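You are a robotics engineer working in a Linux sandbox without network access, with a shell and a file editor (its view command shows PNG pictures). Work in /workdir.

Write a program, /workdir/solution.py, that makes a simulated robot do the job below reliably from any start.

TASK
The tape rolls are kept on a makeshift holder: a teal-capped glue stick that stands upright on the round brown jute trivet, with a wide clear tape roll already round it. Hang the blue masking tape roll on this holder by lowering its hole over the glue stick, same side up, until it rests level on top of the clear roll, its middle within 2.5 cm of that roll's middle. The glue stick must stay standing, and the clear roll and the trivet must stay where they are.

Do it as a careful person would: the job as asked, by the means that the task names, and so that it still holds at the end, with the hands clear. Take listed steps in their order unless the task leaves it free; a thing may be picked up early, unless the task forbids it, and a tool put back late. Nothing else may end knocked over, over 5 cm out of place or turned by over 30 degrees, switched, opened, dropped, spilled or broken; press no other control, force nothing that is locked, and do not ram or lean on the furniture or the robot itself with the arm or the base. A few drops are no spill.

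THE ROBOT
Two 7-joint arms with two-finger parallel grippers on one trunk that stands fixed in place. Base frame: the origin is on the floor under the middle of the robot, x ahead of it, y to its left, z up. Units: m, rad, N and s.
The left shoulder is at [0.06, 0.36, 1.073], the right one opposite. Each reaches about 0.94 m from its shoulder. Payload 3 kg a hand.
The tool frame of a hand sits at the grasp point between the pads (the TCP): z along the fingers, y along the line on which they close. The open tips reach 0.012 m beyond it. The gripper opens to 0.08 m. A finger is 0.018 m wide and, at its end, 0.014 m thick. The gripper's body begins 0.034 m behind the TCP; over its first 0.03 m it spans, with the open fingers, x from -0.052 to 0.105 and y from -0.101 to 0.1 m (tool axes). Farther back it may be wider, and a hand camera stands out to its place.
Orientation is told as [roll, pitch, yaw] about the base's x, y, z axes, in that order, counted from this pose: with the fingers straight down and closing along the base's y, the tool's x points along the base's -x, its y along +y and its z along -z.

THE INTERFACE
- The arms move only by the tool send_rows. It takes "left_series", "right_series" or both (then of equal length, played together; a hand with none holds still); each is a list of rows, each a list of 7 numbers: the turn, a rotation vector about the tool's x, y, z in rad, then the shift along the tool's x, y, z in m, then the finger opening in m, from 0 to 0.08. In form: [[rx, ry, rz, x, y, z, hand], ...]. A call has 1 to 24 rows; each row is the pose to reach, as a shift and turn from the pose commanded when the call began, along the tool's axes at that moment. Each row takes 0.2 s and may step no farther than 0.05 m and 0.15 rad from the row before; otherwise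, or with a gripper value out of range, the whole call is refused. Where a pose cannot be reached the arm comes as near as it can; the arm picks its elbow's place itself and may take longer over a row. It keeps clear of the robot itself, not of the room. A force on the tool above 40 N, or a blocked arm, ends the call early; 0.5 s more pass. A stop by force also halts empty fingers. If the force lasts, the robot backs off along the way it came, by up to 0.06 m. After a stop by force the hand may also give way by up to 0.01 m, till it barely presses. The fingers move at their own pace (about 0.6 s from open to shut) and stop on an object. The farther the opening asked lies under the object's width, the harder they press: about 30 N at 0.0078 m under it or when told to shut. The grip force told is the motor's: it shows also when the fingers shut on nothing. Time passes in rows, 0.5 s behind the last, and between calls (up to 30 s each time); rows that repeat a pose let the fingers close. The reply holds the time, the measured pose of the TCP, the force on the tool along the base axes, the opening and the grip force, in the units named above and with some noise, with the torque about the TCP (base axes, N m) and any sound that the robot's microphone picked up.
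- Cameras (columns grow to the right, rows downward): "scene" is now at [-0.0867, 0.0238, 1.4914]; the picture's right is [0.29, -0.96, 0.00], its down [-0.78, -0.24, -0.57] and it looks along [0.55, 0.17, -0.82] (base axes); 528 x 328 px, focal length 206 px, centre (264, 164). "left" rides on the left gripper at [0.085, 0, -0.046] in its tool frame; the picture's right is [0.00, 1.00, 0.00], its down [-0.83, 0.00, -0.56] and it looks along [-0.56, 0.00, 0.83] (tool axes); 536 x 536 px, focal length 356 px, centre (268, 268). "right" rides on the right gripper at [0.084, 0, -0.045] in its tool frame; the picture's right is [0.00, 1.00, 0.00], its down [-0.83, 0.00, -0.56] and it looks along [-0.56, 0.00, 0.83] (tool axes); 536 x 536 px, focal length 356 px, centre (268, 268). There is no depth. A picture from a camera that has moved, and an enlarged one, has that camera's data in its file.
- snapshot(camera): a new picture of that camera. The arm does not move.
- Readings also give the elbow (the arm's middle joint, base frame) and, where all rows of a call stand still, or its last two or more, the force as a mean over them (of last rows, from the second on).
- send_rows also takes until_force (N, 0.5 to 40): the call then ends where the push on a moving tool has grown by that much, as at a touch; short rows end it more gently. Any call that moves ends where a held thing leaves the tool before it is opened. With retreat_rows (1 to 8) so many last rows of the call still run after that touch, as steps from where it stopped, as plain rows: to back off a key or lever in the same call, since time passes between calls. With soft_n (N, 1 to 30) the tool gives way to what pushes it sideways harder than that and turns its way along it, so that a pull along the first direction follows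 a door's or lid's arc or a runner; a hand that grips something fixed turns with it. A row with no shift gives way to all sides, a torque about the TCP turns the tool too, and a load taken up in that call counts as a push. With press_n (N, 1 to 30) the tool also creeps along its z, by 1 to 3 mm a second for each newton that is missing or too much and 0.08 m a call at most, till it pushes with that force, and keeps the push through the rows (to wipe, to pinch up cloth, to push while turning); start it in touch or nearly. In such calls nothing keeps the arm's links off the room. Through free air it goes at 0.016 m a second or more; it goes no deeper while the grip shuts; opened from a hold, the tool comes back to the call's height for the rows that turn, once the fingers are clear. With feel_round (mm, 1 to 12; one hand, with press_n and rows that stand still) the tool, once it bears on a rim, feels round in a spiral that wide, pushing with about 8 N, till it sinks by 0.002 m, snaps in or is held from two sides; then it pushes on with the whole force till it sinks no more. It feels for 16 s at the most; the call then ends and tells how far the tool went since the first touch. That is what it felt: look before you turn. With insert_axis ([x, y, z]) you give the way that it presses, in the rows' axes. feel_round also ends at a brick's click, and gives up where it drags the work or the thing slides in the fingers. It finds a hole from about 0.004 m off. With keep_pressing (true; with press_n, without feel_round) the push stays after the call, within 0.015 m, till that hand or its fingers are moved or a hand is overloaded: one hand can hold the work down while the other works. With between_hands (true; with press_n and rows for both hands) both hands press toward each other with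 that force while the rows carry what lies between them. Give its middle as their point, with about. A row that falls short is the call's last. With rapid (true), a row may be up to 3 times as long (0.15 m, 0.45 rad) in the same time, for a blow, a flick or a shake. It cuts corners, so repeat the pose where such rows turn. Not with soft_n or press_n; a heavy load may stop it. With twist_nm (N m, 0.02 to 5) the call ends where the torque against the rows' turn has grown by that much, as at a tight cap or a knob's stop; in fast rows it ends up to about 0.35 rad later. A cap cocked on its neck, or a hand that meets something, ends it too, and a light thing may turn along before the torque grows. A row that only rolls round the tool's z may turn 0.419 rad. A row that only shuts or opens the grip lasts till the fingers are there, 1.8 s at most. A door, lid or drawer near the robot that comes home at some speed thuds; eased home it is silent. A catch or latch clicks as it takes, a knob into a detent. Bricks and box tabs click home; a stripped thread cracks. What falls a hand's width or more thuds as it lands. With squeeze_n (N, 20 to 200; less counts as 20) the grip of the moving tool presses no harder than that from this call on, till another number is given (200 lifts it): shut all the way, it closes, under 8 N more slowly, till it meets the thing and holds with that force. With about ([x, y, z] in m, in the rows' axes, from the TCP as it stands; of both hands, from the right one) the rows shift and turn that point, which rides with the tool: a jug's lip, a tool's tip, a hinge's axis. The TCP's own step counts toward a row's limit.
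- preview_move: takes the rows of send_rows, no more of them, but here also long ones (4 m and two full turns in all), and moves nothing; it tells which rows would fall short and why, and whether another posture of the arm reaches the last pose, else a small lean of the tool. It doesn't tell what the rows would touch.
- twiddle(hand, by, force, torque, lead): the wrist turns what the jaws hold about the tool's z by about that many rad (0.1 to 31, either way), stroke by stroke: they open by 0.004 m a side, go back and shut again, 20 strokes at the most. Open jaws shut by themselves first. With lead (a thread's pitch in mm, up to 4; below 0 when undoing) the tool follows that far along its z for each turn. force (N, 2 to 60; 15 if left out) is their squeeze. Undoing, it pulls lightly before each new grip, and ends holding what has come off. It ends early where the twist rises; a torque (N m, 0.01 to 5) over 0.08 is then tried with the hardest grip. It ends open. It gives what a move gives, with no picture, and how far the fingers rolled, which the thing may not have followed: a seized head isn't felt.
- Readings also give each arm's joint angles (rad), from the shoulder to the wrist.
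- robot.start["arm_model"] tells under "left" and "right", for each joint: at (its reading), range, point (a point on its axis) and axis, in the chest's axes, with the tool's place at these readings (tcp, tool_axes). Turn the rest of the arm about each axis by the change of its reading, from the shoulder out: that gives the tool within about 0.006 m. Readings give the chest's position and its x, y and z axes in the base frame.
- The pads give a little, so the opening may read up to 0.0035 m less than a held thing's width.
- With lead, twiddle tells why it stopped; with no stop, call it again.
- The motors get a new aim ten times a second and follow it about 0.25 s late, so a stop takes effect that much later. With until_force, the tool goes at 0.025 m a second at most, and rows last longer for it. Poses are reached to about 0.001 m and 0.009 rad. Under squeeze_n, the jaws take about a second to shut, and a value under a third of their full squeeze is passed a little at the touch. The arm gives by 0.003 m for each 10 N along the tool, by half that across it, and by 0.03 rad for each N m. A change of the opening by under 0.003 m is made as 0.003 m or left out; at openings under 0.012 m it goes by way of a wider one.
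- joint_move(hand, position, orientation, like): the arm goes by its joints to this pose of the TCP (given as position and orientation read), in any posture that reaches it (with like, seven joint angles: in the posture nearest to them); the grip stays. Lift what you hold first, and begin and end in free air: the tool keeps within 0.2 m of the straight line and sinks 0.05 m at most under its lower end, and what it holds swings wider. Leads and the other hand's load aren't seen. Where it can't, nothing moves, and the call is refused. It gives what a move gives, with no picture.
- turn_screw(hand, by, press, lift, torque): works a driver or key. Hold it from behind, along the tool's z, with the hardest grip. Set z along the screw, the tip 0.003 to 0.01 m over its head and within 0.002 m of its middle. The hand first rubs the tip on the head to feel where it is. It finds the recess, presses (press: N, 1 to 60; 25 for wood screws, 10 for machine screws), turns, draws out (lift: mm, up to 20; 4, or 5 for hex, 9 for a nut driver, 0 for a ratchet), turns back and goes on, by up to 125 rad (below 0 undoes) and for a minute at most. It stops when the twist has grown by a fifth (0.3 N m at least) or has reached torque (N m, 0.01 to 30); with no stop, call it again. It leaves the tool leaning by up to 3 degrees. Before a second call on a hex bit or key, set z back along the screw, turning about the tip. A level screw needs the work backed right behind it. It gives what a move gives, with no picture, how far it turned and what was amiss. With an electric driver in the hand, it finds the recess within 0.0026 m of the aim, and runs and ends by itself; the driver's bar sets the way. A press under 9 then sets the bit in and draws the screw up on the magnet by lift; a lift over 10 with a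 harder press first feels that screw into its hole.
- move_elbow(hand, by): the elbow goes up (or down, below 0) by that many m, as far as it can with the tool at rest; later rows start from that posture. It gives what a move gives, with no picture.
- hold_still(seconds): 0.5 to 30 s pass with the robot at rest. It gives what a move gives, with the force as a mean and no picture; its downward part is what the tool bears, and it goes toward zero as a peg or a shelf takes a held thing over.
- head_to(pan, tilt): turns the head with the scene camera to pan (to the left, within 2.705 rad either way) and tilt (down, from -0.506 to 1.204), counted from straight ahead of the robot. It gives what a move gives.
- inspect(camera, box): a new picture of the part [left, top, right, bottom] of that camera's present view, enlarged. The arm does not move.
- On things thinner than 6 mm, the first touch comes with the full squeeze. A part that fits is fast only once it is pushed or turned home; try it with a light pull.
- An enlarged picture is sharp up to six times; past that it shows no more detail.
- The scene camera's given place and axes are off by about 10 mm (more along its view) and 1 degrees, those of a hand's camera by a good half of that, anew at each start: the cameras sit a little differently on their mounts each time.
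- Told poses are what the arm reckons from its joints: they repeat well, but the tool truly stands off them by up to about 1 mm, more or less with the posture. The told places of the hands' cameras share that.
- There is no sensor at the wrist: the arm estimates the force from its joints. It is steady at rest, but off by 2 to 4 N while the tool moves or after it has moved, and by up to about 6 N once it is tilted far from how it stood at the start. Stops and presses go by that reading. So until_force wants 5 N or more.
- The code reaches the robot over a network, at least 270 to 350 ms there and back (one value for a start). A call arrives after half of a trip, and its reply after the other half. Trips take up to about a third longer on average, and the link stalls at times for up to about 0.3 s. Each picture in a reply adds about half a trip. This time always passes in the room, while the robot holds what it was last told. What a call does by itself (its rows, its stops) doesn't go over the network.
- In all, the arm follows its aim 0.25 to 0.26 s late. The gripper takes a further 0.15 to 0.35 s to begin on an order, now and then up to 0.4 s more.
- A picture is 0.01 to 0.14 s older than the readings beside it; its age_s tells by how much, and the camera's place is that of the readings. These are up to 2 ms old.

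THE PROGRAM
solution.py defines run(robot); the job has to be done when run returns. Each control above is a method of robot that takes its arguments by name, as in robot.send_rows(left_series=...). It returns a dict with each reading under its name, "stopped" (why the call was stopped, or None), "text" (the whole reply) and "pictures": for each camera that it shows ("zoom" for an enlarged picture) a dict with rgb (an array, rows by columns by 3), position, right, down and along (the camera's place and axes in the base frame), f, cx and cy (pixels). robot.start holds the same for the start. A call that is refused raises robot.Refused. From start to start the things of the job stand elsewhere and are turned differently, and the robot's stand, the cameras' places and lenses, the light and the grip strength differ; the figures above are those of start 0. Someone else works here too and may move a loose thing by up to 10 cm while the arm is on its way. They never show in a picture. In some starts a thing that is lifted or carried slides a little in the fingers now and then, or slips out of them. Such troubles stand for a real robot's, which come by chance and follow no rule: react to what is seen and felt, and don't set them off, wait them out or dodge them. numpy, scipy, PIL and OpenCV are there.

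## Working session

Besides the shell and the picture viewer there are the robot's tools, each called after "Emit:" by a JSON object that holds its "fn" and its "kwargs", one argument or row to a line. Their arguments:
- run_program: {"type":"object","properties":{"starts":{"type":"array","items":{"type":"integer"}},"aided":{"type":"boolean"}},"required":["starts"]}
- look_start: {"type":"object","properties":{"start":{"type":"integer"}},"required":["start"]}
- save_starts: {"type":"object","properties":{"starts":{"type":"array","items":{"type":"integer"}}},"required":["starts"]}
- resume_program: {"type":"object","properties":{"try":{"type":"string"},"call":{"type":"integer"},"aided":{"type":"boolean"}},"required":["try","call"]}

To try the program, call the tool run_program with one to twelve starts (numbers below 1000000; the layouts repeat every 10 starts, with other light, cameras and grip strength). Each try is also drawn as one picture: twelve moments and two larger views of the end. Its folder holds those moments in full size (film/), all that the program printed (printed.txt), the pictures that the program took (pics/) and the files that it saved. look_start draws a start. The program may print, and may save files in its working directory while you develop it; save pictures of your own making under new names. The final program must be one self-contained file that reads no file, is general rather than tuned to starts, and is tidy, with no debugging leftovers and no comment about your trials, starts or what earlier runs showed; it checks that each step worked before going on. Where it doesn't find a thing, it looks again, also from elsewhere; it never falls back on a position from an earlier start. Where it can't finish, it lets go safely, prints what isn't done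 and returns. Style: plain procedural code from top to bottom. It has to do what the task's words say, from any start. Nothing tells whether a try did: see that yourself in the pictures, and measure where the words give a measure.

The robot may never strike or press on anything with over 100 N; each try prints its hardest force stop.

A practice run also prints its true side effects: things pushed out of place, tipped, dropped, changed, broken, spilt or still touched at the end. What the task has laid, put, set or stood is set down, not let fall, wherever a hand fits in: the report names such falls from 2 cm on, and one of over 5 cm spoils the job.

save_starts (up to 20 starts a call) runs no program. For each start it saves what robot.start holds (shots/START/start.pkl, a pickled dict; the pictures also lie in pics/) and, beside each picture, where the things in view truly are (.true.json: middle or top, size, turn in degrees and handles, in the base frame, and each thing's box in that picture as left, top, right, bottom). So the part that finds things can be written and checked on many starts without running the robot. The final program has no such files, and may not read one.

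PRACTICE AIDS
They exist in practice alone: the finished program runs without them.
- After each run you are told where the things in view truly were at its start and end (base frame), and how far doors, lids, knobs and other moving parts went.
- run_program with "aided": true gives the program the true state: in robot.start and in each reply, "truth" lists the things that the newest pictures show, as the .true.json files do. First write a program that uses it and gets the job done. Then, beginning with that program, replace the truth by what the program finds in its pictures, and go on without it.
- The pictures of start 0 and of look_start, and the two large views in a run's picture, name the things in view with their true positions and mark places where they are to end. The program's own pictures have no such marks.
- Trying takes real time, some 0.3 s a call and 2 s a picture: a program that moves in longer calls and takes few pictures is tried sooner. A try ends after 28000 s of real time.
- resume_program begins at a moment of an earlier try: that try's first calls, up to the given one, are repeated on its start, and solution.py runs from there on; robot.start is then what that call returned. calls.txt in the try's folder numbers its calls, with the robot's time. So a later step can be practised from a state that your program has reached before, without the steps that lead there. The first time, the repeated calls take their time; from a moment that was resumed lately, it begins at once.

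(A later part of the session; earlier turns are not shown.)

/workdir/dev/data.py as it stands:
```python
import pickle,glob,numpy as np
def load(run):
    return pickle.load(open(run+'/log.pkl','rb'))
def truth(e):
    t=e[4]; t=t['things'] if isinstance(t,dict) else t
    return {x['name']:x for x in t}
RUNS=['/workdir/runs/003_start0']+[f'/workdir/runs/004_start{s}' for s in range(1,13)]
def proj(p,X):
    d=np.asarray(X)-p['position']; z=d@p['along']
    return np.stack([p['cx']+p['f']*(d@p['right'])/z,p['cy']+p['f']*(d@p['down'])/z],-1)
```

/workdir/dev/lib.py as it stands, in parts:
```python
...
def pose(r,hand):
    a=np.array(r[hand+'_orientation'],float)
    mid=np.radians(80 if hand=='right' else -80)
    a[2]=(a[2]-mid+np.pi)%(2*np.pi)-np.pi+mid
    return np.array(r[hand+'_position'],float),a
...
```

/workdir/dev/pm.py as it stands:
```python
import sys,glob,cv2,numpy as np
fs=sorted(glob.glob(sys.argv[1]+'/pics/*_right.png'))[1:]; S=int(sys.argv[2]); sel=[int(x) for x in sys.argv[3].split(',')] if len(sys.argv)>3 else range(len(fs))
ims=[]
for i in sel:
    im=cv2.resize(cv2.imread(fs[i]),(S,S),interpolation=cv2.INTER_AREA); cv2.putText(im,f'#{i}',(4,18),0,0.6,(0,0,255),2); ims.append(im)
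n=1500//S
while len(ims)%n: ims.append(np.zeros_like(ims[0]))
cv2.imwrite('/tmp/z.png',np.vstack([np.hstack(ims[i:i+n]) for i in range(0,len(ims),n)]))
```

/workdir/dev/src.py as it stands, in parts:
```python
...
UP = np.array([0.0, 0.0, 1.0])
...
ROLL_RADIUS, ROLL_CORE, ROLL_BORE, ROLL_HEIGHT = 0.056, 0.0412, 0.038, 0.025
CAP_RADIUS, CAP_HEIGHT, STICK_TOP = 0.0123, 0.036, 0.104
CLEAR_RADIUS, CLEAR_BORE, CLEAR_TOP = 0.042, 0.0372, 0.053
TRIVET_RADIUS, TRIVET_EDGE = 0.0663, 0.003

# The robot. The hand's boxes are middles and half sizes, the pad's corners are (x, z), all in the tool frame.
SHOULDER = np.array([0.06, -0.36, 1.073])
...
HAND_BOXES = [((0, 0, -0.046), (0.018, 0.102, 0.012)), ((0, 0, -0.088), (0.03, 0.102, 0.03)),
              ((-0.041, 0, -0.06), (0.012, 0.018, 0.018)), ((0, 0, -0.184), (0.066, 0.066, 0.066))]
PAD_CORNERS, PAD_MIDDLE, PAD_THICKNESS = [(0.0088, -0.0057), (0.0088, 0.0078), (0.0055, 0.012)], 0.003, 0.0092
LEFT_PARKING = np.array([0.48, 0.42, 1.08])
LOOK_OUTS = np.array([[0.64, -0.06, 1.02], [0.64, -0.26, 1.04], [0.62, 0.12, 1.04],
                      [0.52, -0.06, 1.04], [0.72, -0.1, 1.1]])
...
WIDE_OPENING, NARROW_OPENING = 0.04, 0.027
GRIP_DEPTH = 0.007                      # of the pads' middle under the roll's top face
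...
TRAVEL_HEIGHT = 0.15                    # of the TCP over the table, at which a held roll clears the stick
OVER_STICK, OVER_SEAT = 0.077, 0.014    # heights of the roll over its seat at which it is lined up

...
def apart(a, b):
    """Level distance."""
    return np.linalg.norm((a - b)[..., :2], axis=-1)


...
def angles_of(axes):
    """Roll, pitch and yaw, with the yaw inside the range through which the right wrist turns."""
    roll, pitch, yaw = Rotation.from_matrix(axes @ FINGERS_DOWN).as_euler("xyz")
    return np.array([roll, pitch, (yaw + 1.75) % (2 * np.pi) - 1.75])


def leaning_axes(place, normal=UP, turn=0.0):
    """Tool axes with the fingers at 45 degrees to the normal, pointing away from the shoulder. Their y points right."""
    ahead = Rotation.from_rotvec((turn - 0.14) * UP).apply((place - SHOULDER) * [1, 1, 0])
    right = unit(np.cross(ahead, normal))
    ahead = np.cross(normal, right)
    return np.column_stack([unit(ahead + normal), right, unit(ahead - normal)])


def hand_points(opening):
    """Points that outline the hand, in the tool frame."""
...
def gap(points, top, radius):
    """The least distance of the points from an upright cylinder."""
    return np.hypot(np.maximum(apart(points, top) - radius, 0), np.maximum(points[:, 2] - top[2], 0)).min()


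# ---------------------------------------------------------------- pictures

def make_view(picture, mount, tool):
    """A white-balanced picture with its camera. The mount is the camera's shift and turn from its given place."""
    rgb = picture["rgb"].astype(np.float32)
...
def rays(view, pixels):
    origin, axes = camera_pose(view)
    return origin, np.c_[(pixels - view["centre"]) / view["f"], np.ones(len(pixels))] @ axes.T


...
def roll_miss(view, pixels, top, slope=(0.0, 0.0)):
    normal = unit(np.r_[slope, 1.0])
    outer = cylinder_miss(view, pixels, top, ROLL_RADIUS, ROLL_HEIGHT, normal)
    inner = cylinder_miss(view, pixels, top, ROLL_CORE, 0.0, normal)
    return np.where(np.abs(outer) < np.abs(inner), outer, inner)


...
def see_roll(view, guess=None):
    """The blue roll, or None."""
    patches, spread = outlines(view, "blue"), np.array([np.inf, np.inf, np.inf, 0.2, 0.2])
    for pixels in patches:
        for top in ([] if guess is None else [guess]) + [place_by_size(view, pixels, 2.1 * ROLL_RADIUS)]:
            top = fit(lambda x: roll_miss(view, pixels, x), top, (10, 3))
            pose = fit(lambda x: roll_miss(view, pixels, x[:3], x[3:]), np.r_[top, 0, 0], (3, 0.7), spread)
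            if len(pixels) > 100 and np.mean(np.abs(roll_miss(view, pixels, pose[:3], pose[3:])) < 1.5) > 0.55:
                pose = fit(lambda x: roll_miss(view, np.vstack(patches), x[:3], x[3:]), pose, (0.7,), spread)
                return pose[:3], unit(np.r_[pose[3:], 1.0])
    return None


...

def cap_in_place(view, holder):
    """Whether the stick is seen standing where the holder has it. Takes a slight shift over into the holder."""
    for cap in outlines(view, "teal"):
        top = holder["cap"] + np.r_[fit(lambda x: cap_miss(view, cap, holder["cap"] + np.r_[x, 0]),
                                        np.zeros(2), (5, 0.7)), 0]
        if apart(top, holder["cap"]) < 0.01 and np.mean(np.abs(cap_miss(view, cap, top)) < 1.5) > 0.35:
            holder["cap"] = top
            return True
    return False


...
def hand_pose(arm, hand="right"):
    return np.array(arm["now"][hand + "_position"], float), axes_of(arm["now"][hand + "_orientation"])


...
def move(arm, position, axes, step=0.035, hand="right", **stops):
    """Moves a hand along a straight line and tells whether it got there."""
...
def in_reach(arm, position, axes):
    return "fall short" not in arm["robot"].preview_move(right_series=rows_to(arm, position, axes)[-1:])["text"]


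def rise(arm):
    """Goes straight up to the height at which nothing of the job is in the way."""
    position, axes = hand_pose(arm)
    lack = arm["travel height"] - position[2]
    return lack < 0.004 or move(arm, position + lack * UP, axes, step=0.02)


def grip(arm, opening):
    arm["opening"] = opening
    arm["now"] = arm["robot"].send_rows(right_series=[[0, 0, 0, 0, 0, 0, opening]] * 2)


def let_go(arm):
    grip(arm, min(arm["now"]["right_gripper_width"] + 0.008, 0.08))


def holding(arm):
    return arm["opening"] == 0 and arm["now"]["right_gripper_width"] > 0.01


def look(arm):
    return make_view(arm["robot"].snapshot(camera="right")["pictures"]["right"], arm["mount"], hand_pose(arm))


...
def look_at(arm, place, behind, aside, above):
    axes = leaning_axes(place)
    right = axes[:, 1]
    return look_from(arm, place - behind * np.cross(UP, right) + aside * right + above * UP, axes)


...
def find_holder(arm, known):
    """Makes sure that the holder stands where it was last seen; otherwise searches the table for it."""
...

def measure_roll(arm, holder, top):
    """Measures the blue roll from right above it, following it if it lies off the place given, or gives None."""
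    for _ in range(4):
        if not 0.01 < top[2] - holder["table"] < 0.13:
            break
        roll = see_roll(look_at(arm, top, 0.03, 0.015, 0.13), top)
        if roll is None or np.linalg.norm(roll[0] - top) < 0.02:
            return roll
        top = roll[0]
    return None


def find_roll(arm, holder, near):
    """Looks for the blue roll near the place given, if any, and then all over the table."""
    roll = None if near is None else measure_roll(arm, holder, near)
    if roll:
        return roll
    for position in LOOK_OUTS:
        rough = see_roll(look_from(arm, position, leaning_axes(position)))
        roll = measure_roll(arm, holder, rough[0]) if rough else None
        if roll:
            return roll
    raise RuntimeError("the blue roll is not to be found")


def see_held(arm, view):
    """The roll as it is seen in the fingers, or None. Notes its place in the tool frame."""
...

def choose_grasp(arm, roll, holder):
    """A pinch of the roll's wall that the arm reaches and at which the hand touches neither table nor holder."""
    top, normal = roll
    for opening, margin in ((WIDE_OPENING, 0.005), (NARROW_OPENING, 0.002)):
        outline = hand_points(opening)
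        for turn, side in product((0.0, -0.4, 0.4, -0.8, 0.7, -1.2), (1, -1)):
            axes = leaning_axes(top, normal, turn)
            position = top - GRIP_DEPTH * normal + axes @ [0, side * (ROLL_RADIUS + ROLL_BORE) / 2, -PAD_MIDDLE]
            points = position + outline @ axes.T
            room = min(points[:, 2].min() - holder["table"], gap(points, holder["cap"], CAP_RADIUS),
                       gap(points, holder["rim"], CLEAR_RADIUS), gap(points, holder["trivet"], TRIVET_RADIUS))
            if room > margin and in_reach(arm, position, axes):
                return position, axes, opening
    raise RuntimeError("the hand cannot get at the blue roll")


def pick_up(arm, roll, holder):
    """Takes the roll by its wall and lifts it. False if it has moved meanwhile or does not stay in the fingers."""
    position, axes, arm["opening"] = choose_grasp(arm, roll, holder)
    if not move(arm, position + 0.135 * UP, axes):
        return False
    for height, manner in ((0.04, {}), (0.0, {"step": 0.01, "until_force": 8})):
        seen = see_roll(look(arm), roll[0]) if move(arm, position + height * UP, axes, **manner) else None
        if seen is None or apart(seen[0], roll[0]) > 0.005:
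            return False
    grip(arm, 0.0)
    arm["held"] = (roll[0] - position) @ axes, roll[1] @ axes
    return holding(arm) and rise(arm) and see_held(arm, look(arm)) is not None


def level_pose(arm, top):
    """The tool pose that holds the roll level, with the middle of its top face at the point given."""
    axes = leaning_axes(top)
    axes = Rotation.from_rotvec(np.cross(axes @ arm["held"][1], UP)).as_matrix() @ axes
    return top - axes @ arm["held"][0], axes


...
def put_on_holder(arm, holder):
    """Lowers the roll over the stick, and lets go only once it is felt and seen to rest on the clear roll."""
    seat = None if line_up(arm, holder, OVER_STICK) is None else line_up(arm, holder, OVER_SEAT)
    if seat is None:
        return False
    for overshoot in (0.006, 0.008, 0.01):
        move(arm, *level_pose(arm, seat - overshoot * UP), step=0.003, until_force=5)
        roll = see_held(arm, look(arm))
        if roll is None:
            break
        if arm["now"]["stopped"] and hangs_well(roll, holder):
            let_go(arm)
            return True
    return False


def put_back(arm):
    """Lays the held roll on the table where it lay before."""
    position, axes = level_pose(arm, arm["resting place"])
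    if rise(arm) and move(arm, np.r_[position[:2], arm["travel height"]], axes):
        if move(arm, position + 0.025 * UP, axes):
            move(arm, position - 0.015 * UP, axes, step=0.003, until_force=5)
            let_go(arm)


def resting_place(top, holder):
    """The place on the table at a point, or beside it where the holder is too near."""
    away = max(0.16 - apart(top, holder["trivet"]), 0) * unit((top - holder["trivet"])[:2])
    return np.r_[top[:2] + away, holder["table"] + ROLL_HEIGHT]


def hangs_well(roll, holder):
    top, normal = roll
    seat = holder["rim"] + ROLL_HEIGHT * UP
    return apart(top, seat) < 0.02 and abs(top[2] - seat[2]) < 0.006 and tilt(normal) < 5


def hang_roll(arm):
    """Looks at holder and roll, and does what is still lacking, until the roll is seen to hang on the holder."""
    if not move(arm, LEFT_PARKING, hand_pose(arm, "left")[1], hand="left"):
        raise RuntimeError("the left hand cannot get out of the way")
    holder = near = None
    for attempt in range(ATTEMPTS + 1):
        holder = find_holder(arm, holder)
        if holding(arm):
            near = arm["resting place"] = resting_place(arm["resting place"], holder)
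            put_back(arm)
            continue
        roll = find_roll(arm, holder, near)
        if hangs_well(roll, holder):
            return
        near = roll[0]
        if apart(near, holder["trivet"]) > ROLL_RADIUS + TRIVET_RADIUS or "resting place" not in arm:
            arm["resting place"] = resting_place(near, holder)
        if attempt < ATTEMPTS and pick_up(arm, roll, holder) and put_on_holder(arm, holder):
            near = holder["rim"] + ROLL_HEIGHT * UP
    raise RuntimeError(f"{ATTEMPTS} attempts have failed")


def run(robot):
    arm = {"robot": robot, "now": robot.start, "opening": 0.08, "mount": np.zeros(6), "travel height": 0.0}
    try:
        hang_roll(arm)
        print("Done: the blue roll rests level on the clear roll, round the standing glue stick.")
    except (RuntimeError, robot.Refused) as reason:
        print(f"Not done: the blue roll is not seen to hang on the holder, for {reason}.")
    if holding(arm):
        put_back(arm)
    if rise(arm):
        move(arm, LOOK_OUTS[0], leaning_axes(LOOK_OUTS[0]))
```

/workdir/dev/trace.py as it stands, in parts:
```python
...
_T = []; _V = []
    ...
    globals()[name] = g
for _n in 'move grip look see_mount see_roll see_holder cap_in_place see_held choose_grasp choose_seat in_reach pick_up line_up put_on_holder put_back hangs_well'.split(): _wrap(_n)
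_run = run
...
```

View /tmp/z.png

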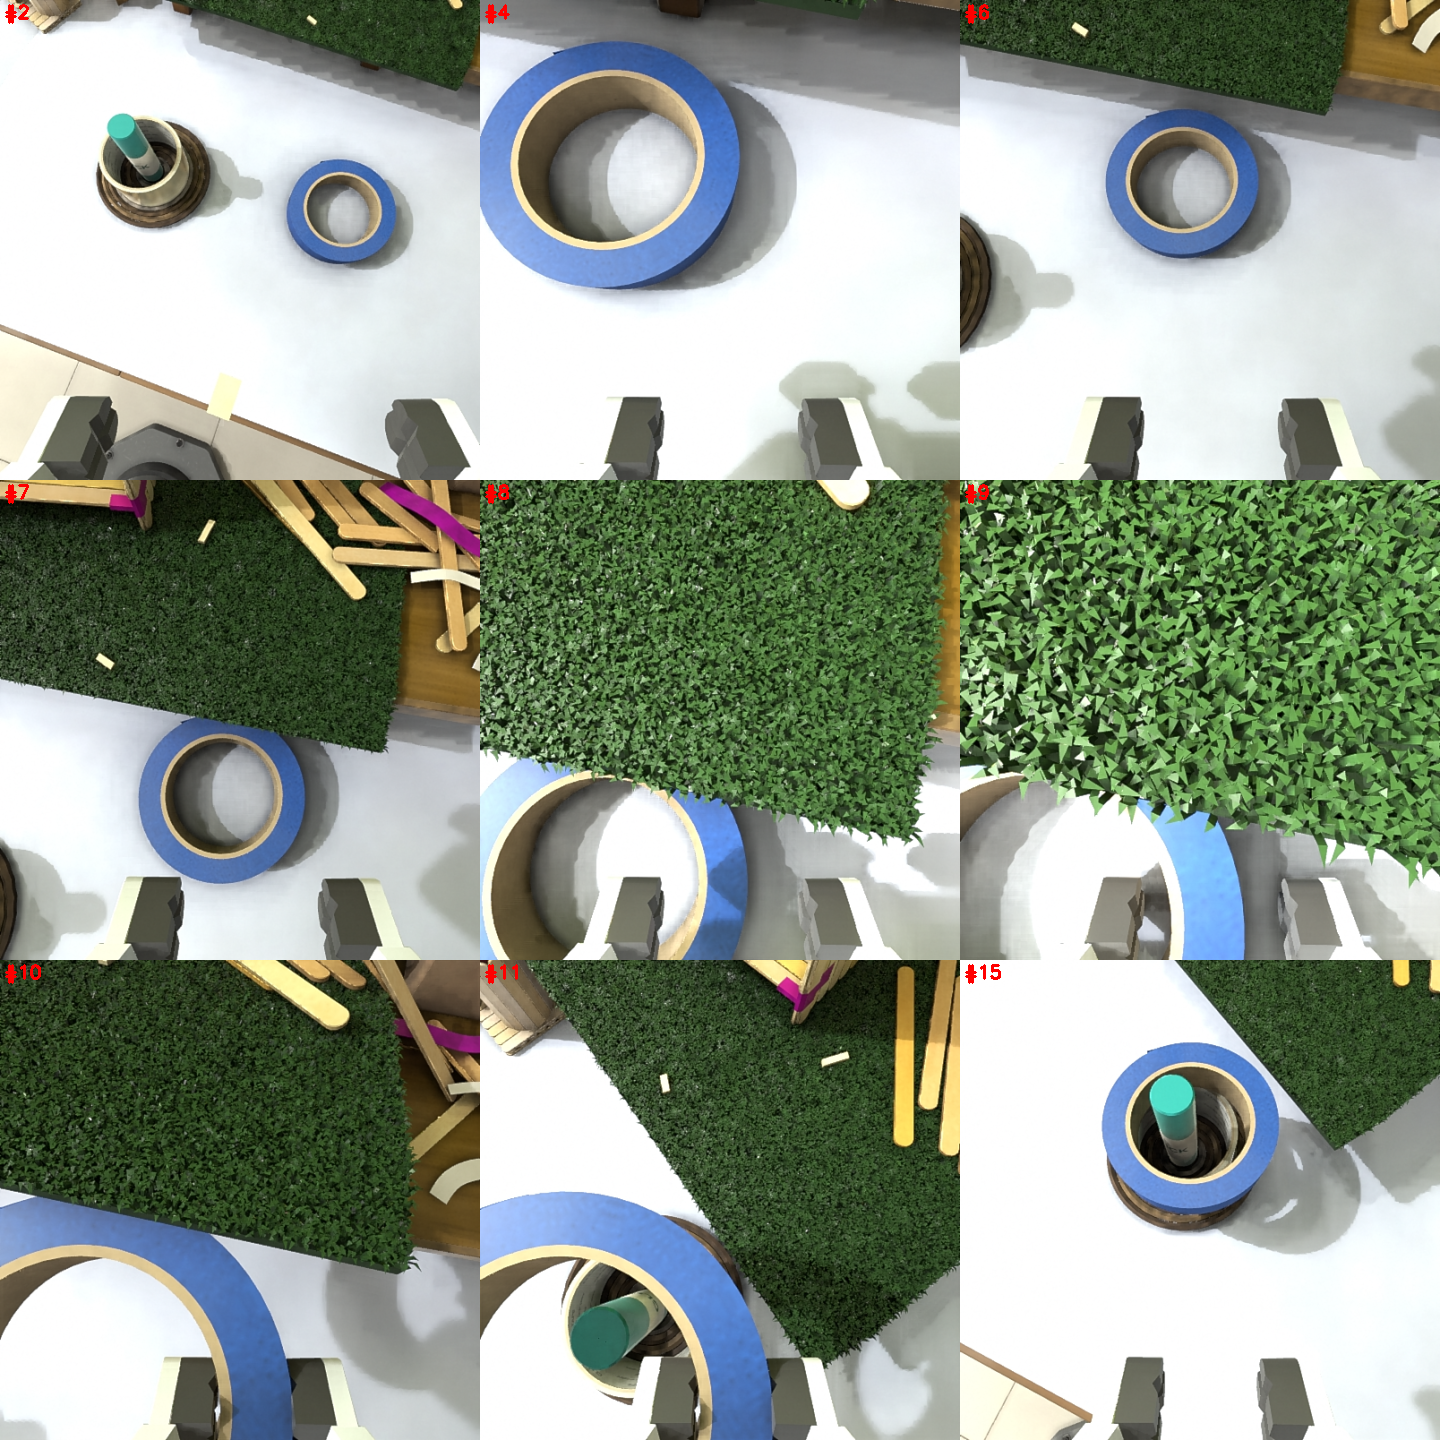

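```bash
cd /workdir; python3 - <<'E'
import json,glob,numpy as np
for s in range(10):
    T={}
    for f in glob.glob(f'shots/{s}/pics/*.true.json')+glob.glob(f'shots/{s+10}/pics/*.true.json')+glob.glob(f'shots/{s}/*.true.json'):
        t=json.load(open(f)); t=t['things'] if isinstance(t,dict) else t
        for x in t: T.setdefault(x['name']+str(np.round(x['centre'],2)),x)
    R=[x for x in T.values() if x['name']=='masking tape'][0]; H=[x for x in T.values() if x['name']=='wide tape roll'][0]
    print(s,'roll',R['centre'][:2],'holder',H['centre'][:2],'rel',np.round(np.subtract(R['centre'],H['centre'])[:2],3))
    if s in(0,1,2):
        for x in T.values():
            d=np.subtract(x['centre'],H['centre'])
            if d[0]-max(x['size'][:2])/2<0.24 and -0.62<d[1]<0.3 and x['name'] not in('masking tape','wide tape roll'): print('    ',x['name'],np.round(d[:2],3),x['size'],x.get('yaw'),x.get('foot_top_z'))
E
python3 - <<'E'
import pickle,glob,numpy as np
seen={}
for s in range(0,13):
    run='/workdir/runs/003_start0' if s==0 else f'/workdir/runs/004_start{s}'
    for e in pickle.load(open(run+'/log.pkl','rb')):
        t=e[4]; t=t['things'] if isinstance(t,dict) else t
        H=[x for x in t if x['name']=='wide tape roll']
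        if not H: continue
        for x in t:
            if 'turf' in x['name'] or 'platform' in x['name'] or 'board' in x['name'] or 'riser' in x['name']: seen[(s,x['name'],tuple(np.round(np.subtract(x['centre'],H[0]['centre'])[:2],3).tolist()))]=(x['size'],x['yaw'],x['foot_top_z'])
for k,v in seen.items(): print(k,v)
E
grep -h "see_roll" runs/006_start20/trace.txt | head -8
```

```text
0 roll [0.762, -0.107] holder [0.78, 0.1] rel [-0.018 -0.207]
     glue stick cap [0. 0.] [0.025, 0.024, 0.031] -90.0 [0.833, 0.864]
     glue stick [0. 0.] [0.025, 0.024, 0.083] -90.0 [0.767, 0.85]
     round jute trivet [0. 0.] [0.132, 0.132, 0.007] -90.0 [0.76, 0.767]
(0, 'green turf mat', (0.298, -0.087)) ([0.387, 0.283, 0.007], -90.0, [0.83, 0.837])
(1, 'green turf mat', (0.298, -0.087)) ([0.387, 0.283, 0.007], -90.0, [0.83, 0.837])
(2, 'green turf mat', (0.298, -0.087)) ([0.387, 0.283, 0.007], -90.0, [0.83, 0.837])
(3, 'green turf mat', (0.298, -0.087)) ([0.387, 0.283, 0.007], -90.0, [0.83, 0.837])
(4, 'green turf mat', (0.298, -0.087)) ([0.387, 0.283, 0.007], -90.0, [0.83, 0.837])
(5, 'green turf mat', (0.298, -0.087)) ([0.387, 0.283, 0.007], -90.0, [0.83, 0.837])
(6, 'green turf mat', (0.298, -0.087)) ([0.387, 0.283, 0.007], -90.0, [0.83, 0.837])
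(7, 'green turf mat', (0.298, -0.087)) ([0.387, 0.283, 0.007], -90.0, [0.83, 0.837])
(8, 'green turf mat', (0.298, -0.087)) ([0.387, 0.283, 0.007], -90.0, [0.83, 0.837])
(9, 'green turf mat', (0.298, -0.087)) ([0.387, 0.283, 0.007], -90.0, [0.83, 0.837])
(10, 'green turf mat', (0.298, -0.087)) ([0.387, 0.283, 0.007], -90.0, [0.83, 0.837])
(11, 'green turf mat', (0.298, -0.087)) ([0.387, 0.283, 0.007], -90.0, [0.83, 0.837])
(12, 'green turf mat', (0.298, -0.087)) ([0.387, 0.283, 0.007], -90.0, [0.83, 0.837])
see_roll -> ([0.7609, -0.1079, 0.7849] [0.0008, 0.0128, 0.9999])
see_roll -> ([0.761, -0.107, 0.7848] [-0.0, 0.0084, 1.0])
see_roll -> None
see_roll -> ([0.669, -0.134, 0.7848] [0.0039, 0.005, 1.0])
see_roll -> ([0.6688, -0.1341, 0.7846] [-0.0028, 0.0081, 1.0])
see_roll -> ([0.669, -0.1336, 0.7845] [0.0002, 0.0073, 1.0])
see_roll -> ([0.6692, -0.1333, 0.7845] [0.0013, 0.0142, 0.9999])
see_roll -> ([0.6675, -0.1345, 0.914] [-0.0014, 0.0132, 0.9999])Traceback (most recent call last):
  File "<stdin>", line 12, in <module>
KeyError: 'size'
```

```bash
cd /workdir; python3 - <<'E'
import json,glob,numpy as np,pickle
seen={}
for s in range(0,13):
    run='/workdir/runs/003_start0' if s==0 else f'/workdir/runs/004_start{s}'
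    L=pickle.load(open(run+'/log.pkl','rb')); R=H=None; allt=[]
    for e in L:
        t=e[4]; t=t['things'] if isinstance(t,dict) else t; allt+=t
    R=[x for x in allt if x['name']=='masking tape'][0]; H=[x for x in allt if x['name']=='wide tape roll'][0]
    if s<10: print(s,'roll',R['centre'][:2],'holder',H['centre'][:2],'rel',np.round(np.subtract(R['centre'],H['centre'])[:2],3))
    for x in allt:
        if 'size' not in x or x['name']=='masking tape': continue
        d=np.subtract(x['centre'],H['centre'])[:2]
        if d[0]-max(x['size'][:2])/2<0.22 and -0.7<d[1]<0.3: seen[(x['name'],tuple(np.round(d,2).tolist()))]=(x['size'],x.get('yaw'),x.get('foot_top_z'))
for k,v in sorted(seen.items(),key=lambda kv:kv[0][1][1]): print(k,v)
E
python3 - <<'E'
import cv2,numpy as np,glob
a=cv2.imread('/workdir/runs/006_start21/pics/'+sorted(f.split('/')[-1] for f in glob.glob('/workdir/runs/006_start21/pics/*_right.png'))[1])
print(a.shape)
E
python3 dev/pm.py runs/006_start21 480 0,1,3,4,5,6
```

```text
0 roll [0.762, -0.107] holder [0.78, 0.1] rel [-0.018 -0.207]
1 roll [0.882, -0.151] holder [0.83, 0.05] rel [ 0.052 -0.201]
2 roll [0.802, -0.114] holder [0.78, 0.1] rel [ 0.022 -0.214]
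3 roll [0.769, -0.158] holder [0.73, 0.05] rel [ 0.039 -0.208]
4 roll [0.764, -0.144] holder [0.78, 0.1] rel [-0.016 -0.244]
5 roll [0.717, -0.14] holder [0.78, 0.1] rel [-0.063 -0.24 ]
6 roll [0.704, -0.073] holder [0.73, 0.15] rel [-0.026 -0.223]
7 roll [0.78, -0.127] holder [0.73, 0.1] rel [ 0.05  -0.227]
8 roll [0.667, -0.102] holder [0.78, 0.1] rel [-0.113 -0.202]
9 roll [0.784, -0.121] holder [0.73, 0.1] rel [ 0.054 -0.221]
('craft stick', (0.26, -0.34)) ([0.113, 0.01, 0.002], -40.0, [0.83, 0.832])
('craft stick', (0.27, -0.3)) ([0.113, 0.01, 0.002], -168.0, [0.834, 0.846])
('craft stick', (0.28, -0.3)) ([0.113, 0.01, 0.002], -168.0, [0.834, 0.846])
('craft stick', (0.27, -0.29)) ([0.113, 0.01, 0.002], -81.0, [0.832, 0.844])
('wood chip', (0.18, -0.12)) ([0.01, 0.004, 0.002], -115.0, [0.837, 0.839])
('green turf mat', (0.3, -0.09)) ([0.387, 0.283, 0.007], -90.0, [0.83, 0.837])
('wide tape roll', (0.0, 0.0)) ([0.084, 0.082, 0.046], -90.0, [0.767, 0.813])
('glue stick cap', (0.0, 0.0)) ([0.025, 0.024, 0.031], -90.0, [0.833, 0.864])
('glue stick', (0.0, 0.0)) ([0.025, 0.024, 0.083], -90.0, [0.767, 0.85])
('round jute trivet', (0.0, 0.0)) ([0.132, 0.132, 0.007], -90.0, [0.76, 0.767])
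('square stick pot', (0.24, 0.14)) ([0.079, 0.058, 0.046], -133.0, [0.76, 0.806])
('pen stand with a star', (0.18, 0.24)) ([0.11, 0.083, 0.084], -114.0, [0.76, 0.844])
('olive lattice basket', (0.31, 0.24)) ([0.181, 0.22, 0.046], -122.0, [0.834, 0.88])
('olive lattice basket', (0.31, 0.25)) ([0.181, 0.22, 0.046], -122.0, [0.834, 0.88])
(536, 536, 3)
```

View /tmp/z.png

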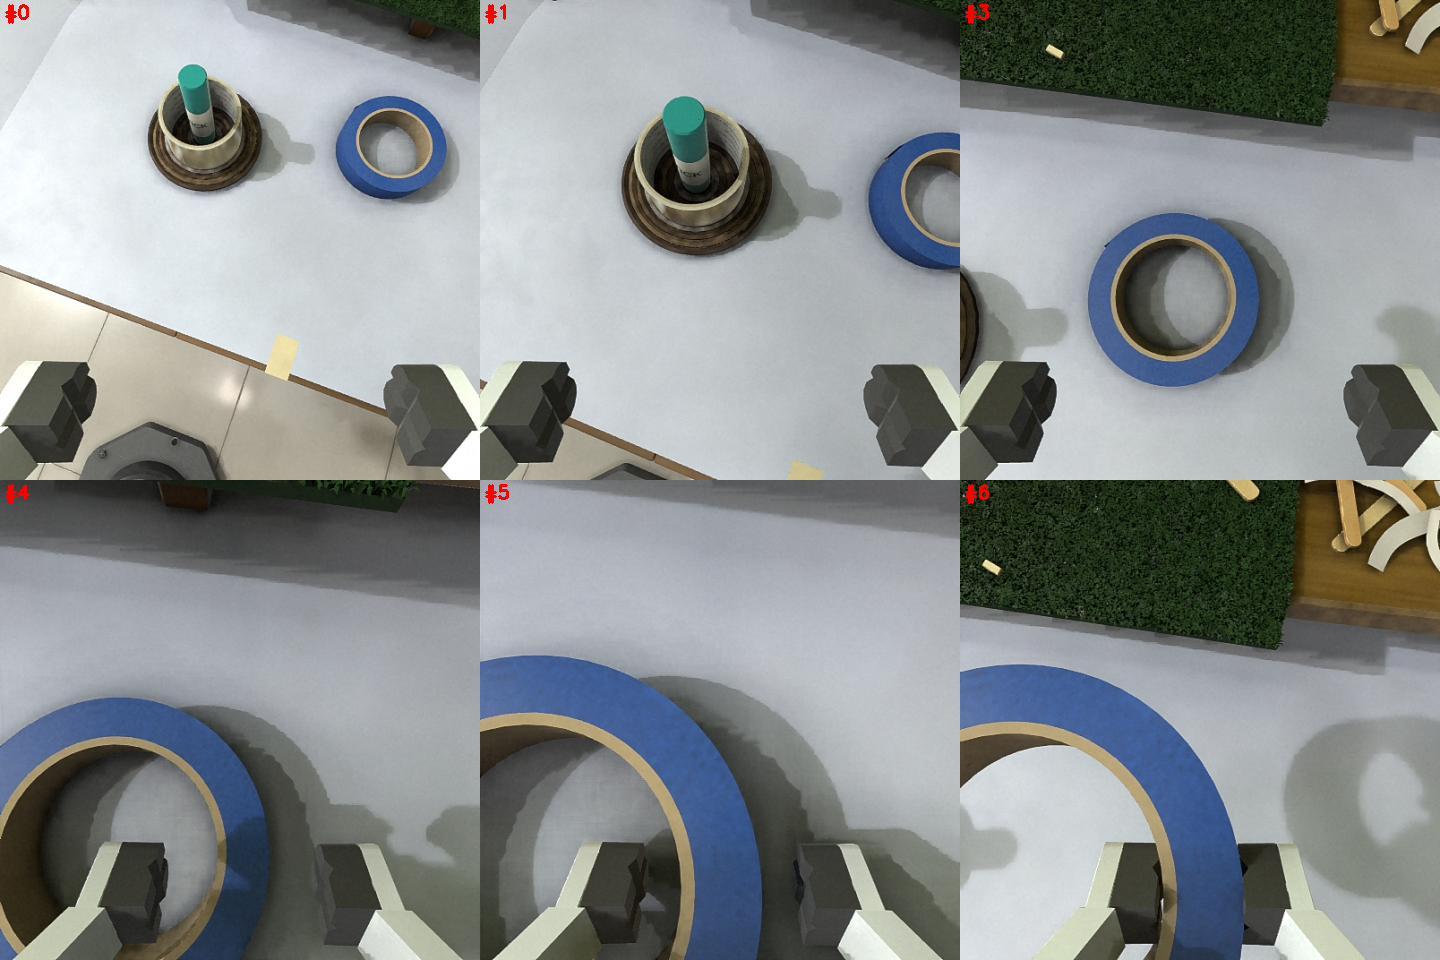

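```bash
cd /workdir/dev; cat > t10.py <<'E'
from data import *; import src as S, cv2
np.set_printoptions(linewidth=250,suppress=True,precision=2)
for s,run in enumerate(RUNS):
    L=[e for e in load(run) if e[1]=='right']; m=pickle.load(open(run+'/pad.pkl','rb'))
    H=[np.array(truth(e)['wide tape roll']['centre']) for e in L if 'wide tape roll' in truth(e)][0]
    A=[];C=[];O=[]
    for e in L:
        if e[0] not in('over','v3','end','lost','v2'): continue
        v=S.make_view(e[2],m,None); r,g,b=np.log(cv2.blur(v['rgb'],(5,5))+12).transpose(2,0,1)
        px=np.argwhere(np.ones(r.shape))[::5]; o,ray=S.rays(v,px[:,::-1]); P=o+ray*(0.835-o[2])/ray[:,2:]-H
        F=np.c_[(g-r)[px[:,0],px[:,1]],(g-b)[px[:,0],px[:,1]]]
        A.append(F[(P[:,0]>.162)&(P[:,0]<.2)&(P[:,1]>-.27)&(P[:,1]<.09)])
        C.append(F[(np.hypot(P[:,0],P[:,1])<.03)&(F[:,0]>.25)])
        O.append(F[(P[:,0]<.145)&(np.hypot(P[:,0],P[:,1])>.04)&(P[:,1]<.12)])
    A,C,O=map(np.vstack,(A,C,O))
    print(s,len(A),'mat g-r',np.percentile(A[:,0],[2,50,98]),'g-b',np.percentile(A[:,1],[2,50,98]),'cap g-r',np.percentile(C[:,0],[2,50,98]),'g-b',np.percentile(C[:,1],[50,90,99]),'other',np.sum((O[:,0]>.1)&(O[:,1]>.2)))
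E
python3 t10.py
```

```text
0 5791 mat g-r [0.02 0.3  0.34] g-b [0.29 0.54 0.61] cap g-r [0.29 0.74 0.89] g-b [0.1  0.12 0.17] other 0
1 13141 mat g-r [-0.02  0.28  0.33] g-b [0.26 0.56 0.64] cap g-r [0.27 0.65 0.89] g-b [0.12 0.15 0.2 ] other 0
2 16369 mat g-r [-0.02  0.29  0.33] g-b [0.24 0.53 0.62] cap g-r [0.28 0.66 0.88] g-b [0.08 0.12 0.16] other 0
3 11860 mat g-r [-0.04  0.28  0.33] g-b [0.26 0.54 0.61] cap g-r [0.28 0.63 0.87] g-b [0.12 0.15 0.19] other 0
4 5255 mat g-r [-0.04  0.29  0.33] g-b [0.09 0.54 0.62] cap g-r [0.28 0.7  0.89] g-b [0.11 0.13 0.19] other 0
5 4812 mat g-r [0.17 0.3  0.34] g-b [0.33 0.54 0.6 ] cap g-r [0.27 0.76 0.91] g-b [0.1  0.12 0.17] other 0
6 5308 mat g-r [0.1  0.28 0.32] g-b [0.27 0.51 0.59] cap g-r [0.28 0.71 0.89] g-b [0.07 0.11 0.19] other 0
7 30314 mat g-r [-0.    0.3   0.36] g-b [0.21 0.51 0.59] cap g-r [0.28 0.62 0.91] g-b [0.09 0.12 0.16] other 0
8 3478 mat g-r [0.15 0.29 0.33] g-b [0.37 0.56 0.63] cap g-r [0.28 0.76 0.88] g-b [0.1  0.13 0.2 ] other 1
9 11376 mat g-r [-0.04  0.28  0.34] g-b [0.07 0.48 0.57] cap g-r [0.29 0.64 0.91] g-b [0.1  0.12 0.16] other 0
10 5159 mat g-r [-0.05  0.29  0.33] g-b [0.08 0.56 0.63] cap g-r [0.28 0.71 0.86] g-b [0.1  0.13 0.18] other 9
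11 13369 mat g-r [-0.03  0.29  0.34] g-b [0.18 0.53 0.62] cap g-r [0.27 0.66 0.9 ] g-b [0.11 0.13 0.19] other 0
12 7345 mat g-r [-0.05  0.3   0.34] g-b [0.09 0.55 0.63] cap g-r [0.29 0.7  0.91] g-b [0.11 0.13 0.18] other 0
```

```bash
cd /workdir && python3 - <<'E'
s=open('dev/src.py').read()
def rep(a,b):
    global s
    assert s.count(a)==1,(s.count(a),a)
    s=s.replace(a,b)
def between(a,b,new):
    global s
    i=s.index(a); j=s.index(b,i); s=s[:i]+new+s[j:]
rep('''TRIVET_RADIUS, TRIVET_EDGE = 0.0663, 0.003
''','''TRIVET_RADIUS, TRIVET_EDGE = 0.0663, 0.003
MAT_UNDERSIDE, MAT_TOP = 0.07, 0.08     # a turf mat juts out from a shelf at the back of the table
''')
rep('''              ((-0.041, 0, -0.06), (0.012, 0.018, 0.018)), ((0, 0, -0.184), (0.066, 0.066, 0.066))]''',
'''              ((-0.041, 0, -0.06), (0.012, 0.018, 0.018)), ((0.087, 0, -0.058), (0.018, 0.024, 0.024)),
              ((0, 0, -0.184), (0.066, 0.066, 0.066))]''')
rep('''OVER_STICK, OVER_SEAT''','''BEFORE_MAT = 0.1                        # how far in front of the mat the TCP stays to go straight up or down
OVER_STICK, OVER_SEAT''')
rep('''

# ---------------------------------------------------------------- pictures
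''','''

def gap_to_mat(points, front, table):
    """The least distance of the points from the mat, whose front edge is that far ahead."""
    height = points[:, 2] - table
    return np.hypot(np.maximum(front - points[:, 0], 0), height - np.clip(height, MAT_UNDERSIDE, MAT_TOP)).min()


# ---------------------------------------------------------------- pictures
''')
rep('''            if len(pixels) > 100 and np.mean(np.abs(roll_miss(view, pixels, pose[:3], pose[3:])) < 1.5) > 0.55:
''','''            fitting = np.abs(roll_miss(view, pixels, pose[:3], pose[3:])) < 1.5
            if fitting.sum() > 60 and fitting.mean() > 0.5 and pose[2] < view["origin"][2] - 0.04:
''')
rep('''def cap_in_place(''','''def see_mat(view, place, table):
    """How far ahead the turf mat begins behind a place; infinitely far if it is not in the picture."""
    red, green, blue = np.log(cv2.blur(view["rgb"], (5, 5)) + 12).transpose(2, 0, 1)
    mask = ((green - red > 0.12) & (green - blue > 0.3)).astype(np.uint8)
    origin, ray = rays(view, np.argwhere(cv2.morphologyEx(mask, cv2.MORPH_OPEN, np.ones((11, 11))))[:, ::-1])
    points = origin + ray * (table + MAT_UNDERSIDE - origin[2]) / ray[:, 2:]
    return points[np.abs(points[:, 1] - place[1]) < 0.16, 0].min(initial=np.inf)


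def cap_in_place(''')
between('def rise(arm):','def grip(','''def overhead(arm, position):
    """The point at travel height to and from which a place is reached: right above it, but in front of the mat."""
    return np.array([min(position[0], arm["mat"] - BEFORE_MAT), position[1], arm["travel height"]])


def rise(arm):
    """Goes up to travel height. A held roll is first drawn out low from under the mat."""
    position, axes = hand_pose(arm)
    goal = overhead(arm, position)
    if goal[2] - position[2] < 0.004:
        return True
    if holding(arm) and position[0] - goal[0] > 0.01:
        if not move(arm, np.r_[goal[:2], position[2] + 0.015], axes, step=0.015):
            return False
    return move(arm, goal, axes, step=0.02)


''')
between('def measure_roll(','def find_roll(','''def measure_roll(arm, holder, top):
    """Measures the blue roll from close by, following it if it lies off the place given, or gives None."""
    for _ in range(4):
        if not 0.01 < top[2] - holder["table"] < 0.13:
            break
        view = look_at(arm, top, 0.08, 0.015, 0.13)
        arm["mat"] = see_mat(view, top, holder["table"])
        roll = see_roll(view, top)
        if roll is None or np.linalg.norm(roll[0] - top) < 0.02:
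            return roll
        top = roll[0]
    return None


''')
between('def choose_grasp(','def level_pose(','''def choose_grasp(arm, roll, holder):
    """A pinch of the roll's wall that the arm reaches and on the way to which the hand touches nothing."""
    top, normal = roll
    for opening, margin in ((WIDE_OPENING, 0.005), (NARROW_OPENING, 0.002)):
        for turn, side in product((0.0, -0.4, 0.4, -0.8, 0.7, -1.2), (1, -1)):
            axes = leaning_axes(top, normal, turn)
            position = top - GRIP_DEPTH * normal + axes @ [0, side * (ROLL_RADIUS + ROLL_BORE) / 2, -PAD_MIDDLE]
            way = np.linspace(position, overhead(arm, position), 20)
            points = (way[:, None] + hand_points(opening) @ axes.T).reshape(-1, 3)
            room = min(points[:, 2].min() - holder["table"], gap_to_mat(points, arm["mat"], holder["table"]),
                       gap(points, holder["cap"], CAP_RADIUS), gap(points, holder["rim"], CLEAR_RADIUS),
                       gap(points, holder["trivet"], TRIVET_RADIUS))
            if room > margin and in_reach(arm, position, axes):
                return position, axes, opening
    raise RuntimeError("the hand cannot get at the blue roll")


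def pick_up(arm, roll, holder):
    """Takes the roll by its wall and lifts it. False if it has moved meanwhile or does not stay in the fingers."""
    position, axes, arm["opening"] = choose_grasp(arm, roll, holder)
    above = overhead(arm, position)
    if not (move(arm, above, axes) and move(arm, position + 0.35 * (above - position), axes)):
        return False
    seen = see_roll(look(arm), roll[0])
    if seen is None or apart(seen[0], roll[0]) > 0.005 or not move(arm, position, axes, step=0.01, until_force=8):
        return False
    grip(arm, 0.0)
    arm["held"] = (roll[0] - position) @ axes, roll[1] @ axes
    return holding(arm) and rise(arm) and see_held(arm, look(arm)) is not None


''')
rep('''    for overshoot in (0.006, 0.008, 0.01):
        move(arm, *level_pose(arm, seat - overshoot * UP), step=0.003, until_force=5)
''','''    for slack in (0.003, 0.004, 0.005, 0.006):
        move(arm, *level_pose(arm, seat - 2 * slack * UP), step=0.003, until_force=5)
''')
rep('''        if arm["now"]["stopped"] and hangs_well(roll, holder):''','''        if arm["now"]["stopped"] and roll[0][2] - seat[2] < slack and hangs_well(roll, holder):''')
rep('''    if rise(arm) and move(arm, np.r_[position[:2], arm["travel height"]], axes):
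        if move(arm, position + 0.025 * UP, axes):
            move(arm, position - 0.015 * UP, axes, step=0.003, until_force=5)
            let_go(arm)
''','''    if rise(arm) and move(arm, overhead(arm, position), axes) and move(arm, position + 0.02 * UP, axes):
        move(arm, position - 0.015 * UP, axes, step=0.003, until_force=6)
        let_go(arm)
''')
rep('''            arm["resting place"] = resting_place(near, holder)''','''            arm["resting place"] = resting_place(overhead(arm, near), holder)''')
rep('''    arm = {"robot": robot, "now": robot.start, "opening": 0.08, "mount": np.zeros(6), "travel height": 0.0}''',
'''    arm = {"robot": robot, "now": robot.start, "opening": 0.08, "mount": np.zeros(6),
           "travel height": 0.0, "mat": np.inf}''')
open('dev/src.py','w').write(s)
E
sed -i "s/see_mount see_roll/see_mount see_mat see_roll/" dev/trace.py
cd dev; python3 - <<'E'
import src as S, numpy as np, pickle
for n,i,top in ((22,3,(.8,-.114)),(22,6,(.8,-.114)),(22,7,(.897,-.09)),(21,3,(.88,-.15)),(20,3,(.76,-.1))):
    v=pickle.load(open(f'../runs/006_start{n}/views.pkl','rb'))[i]; v['rgb']=v['rgb'].astype(np.float32); print(n,i,S.see_mat(v,top,.76))
h={'cap':np.array([.73,.1,.864]),'rim':np.array([.73,.1,.813]),'trivet':np.array([.73,.1,.763]),'table':.76}
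S.in_reach=lambda *a:True
import time
for rel in [(0,-.2),(.1,-.2),(.13,-.2),(.145,-.2),(.154,-.22),(.165,-.2),(.18,-.2),(.05,-.11),(.1,-.11),(.0,-.125),(-.1,-.1),(.12,-.05),(-.13,0),(0,.14)]:
    arm={'mat':.73+.1565,'travel height':.91}; top=np.array([.73+rel[0],.1+rel[1],.785]); t=time.time()
    try:
        p,a,w=S.choose_grasp(arm,(top,S.UP),h); way=np.linspace(p,S.overhead(arm,p),20); pts=(way[:,None]+S.hand_points(w)@a.T).reshape(-1,3)
        print(rel,np.round(p-top,3),np.degrees(S.angles_of(a)).round(),w,'mat gap %.3f'%S.gap_to_mat(pts,arm['mat'],.76),'%.1fs'%(time.time()-t))
    except RuntimeError as e: print(rel,e,'%.1fs'%(time.time()-t))
E
```

```text
22 3 0.9384471797604337
22 6 0.9382023621291504
22 7 0.9371617297224549
21 3 0.987055348155144
20 3 0.9371785238823093
(0, -0.2) [ 0.009 -0.046 -0.005] [  0.  45. 193.] 0.04 mat gap 0.101 0.1s
(0.1, -0.2) [ 0.007 -0.047 -0.005] [  0.  45. 191.] 0.04 mat gap 0.024 0.1s
(0.13, -0.2) [ 0.006 -0.047 -0.005] [  0.  45. 190.] 0.04 mat gap 0.013 0.1s
(0.145, -0.2) [ 0.006 -0.047 -0.005] [  0.  45. 190.] 0.04 mat gap 0.008 0.1s
(0.154, -0.22) [-0.009  0.046 -0.005] [  0.  45. 188.] 0.04 mat gap 0.013 0.2s
(0.165, -0.2) [-0.01   0.046 -0.005] [  0.  45. 189.] 0.027 mat gap 0.005 1.0s
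(0.18, -0.2) the hand cannot get at the blue roll 1.7s
(0.05, -0.11) [ 0.012 -0.045 -0.005] [  0.  45. 198.] 0.04 mat gap 0.055 0.1s
(0.1, -0.11) [ 0.011 -0.046 -0.005] [  0.  45. 196.] 0.04 mat gap 0.020 0.1s
(0.0, -0.125) [ 0.013 -0.045 -0.005] [  0.  45. 199.] 0.04 mat gap 0.096 0.1s
(-0.1, -0.1) [ 0.017 -0.044 -0.005] [  0.  45. 204.] 0.04 mat gap 0.187 0.1s
(0.12, -0.05) the hand cannot get at the blue roll 1.7s
(-0.13, 0) [ 0.023 -0.041 -0.005] [  0.  45. 212.] 0.04 mat gap 0.211 0.1s
(0, 0.14) [-0.028  0.038 -0.005] [  0.  45. 214.] 0.04 mat gap 0.135 0.2s
```

```bash
cd /workdir && cat > dev/prelude.py <<'E'


# ---- practice prelude: lays the roll at an awkward place first
_SPOTS = {(762, -107): (0.0, -0.127), (882, -151): (0.118, -0.2), (802, -114): (0.145, -0.2), (769, -158): (0.13, -0.2),
          (764, -144): (0.1, -0.115), (717, -140): (-0.08, -0.33), (704, -73): (-0.1, -0.1), (780, -127): (0.152, -0.227),
          (667, -102): (-0.17, -0.25), (784, -121): (0.157, -0.22)}
_real = run
class _Later:
    def __init__(s, robot, now): s.r = robot; s.start = now; s.Refused = robot.Refused
    def __getattr__(s, k): return getattr(s.r, k)
def run(robot):
    t = robot.start['truth']; t = t['things'] if isinstance(t, dict) else t
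    c = [x for x in t if x['name'] == 'masking tape'][0]['centre']
    rel = _SPOTS[min(_SPOTS, key=lambda k: np.hypot(k[0] - c[0] * 1e3, k[1] - c[1] * 1e3))]
    arm = {"robot": robot, "now": robot.start, "opening": 0.08, "mount": np.zeros(6), "travel height": 0.0, "mat": np.inf}
    move(arm, LEFT_PARKING, hand_pose(arm, "left")[1], hand="left")
    holder = find_holder(arm, None); near = None
    for _ in range(6):
        roll = find_roll(arm, holder, near); near = roll[0]
        if not pick_up(arm, roll, holder): continue
        arm['mat'] = holder['rim'][0] + 0.1565
        top = np.r_[holder['rim'][:2] + rel, holder['table'] + ROLL_HEIGHT]
        p, a = level_pose(arm, top); o = overhead(arm, p)
        if move(arm, o, a) and move(arm, np.r_[o[:2], p[2] + 0.012], a) and move(arm, p + 0.006 * UP, a, step=0.015):
            move(arm, p - 0.003 * UP, a, step=0.003, until_force=6); let_go(arm); rise(arm); break
    arm['opening'] = 0.08; move(arm, np.array([.58, -.2, 1.0]), leaning_axes(LOOK_OUTS[0]))
    _T.append(f'======== prelude over, roll at {rel}'); print('roll laid at', rel)
    _real(_Later(robot, arm['now']))
E
cat dev/src.py dev/trace.py dev/prelude.py > solution.py; python3 -c "import solution"
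```

```text
(no output)
```

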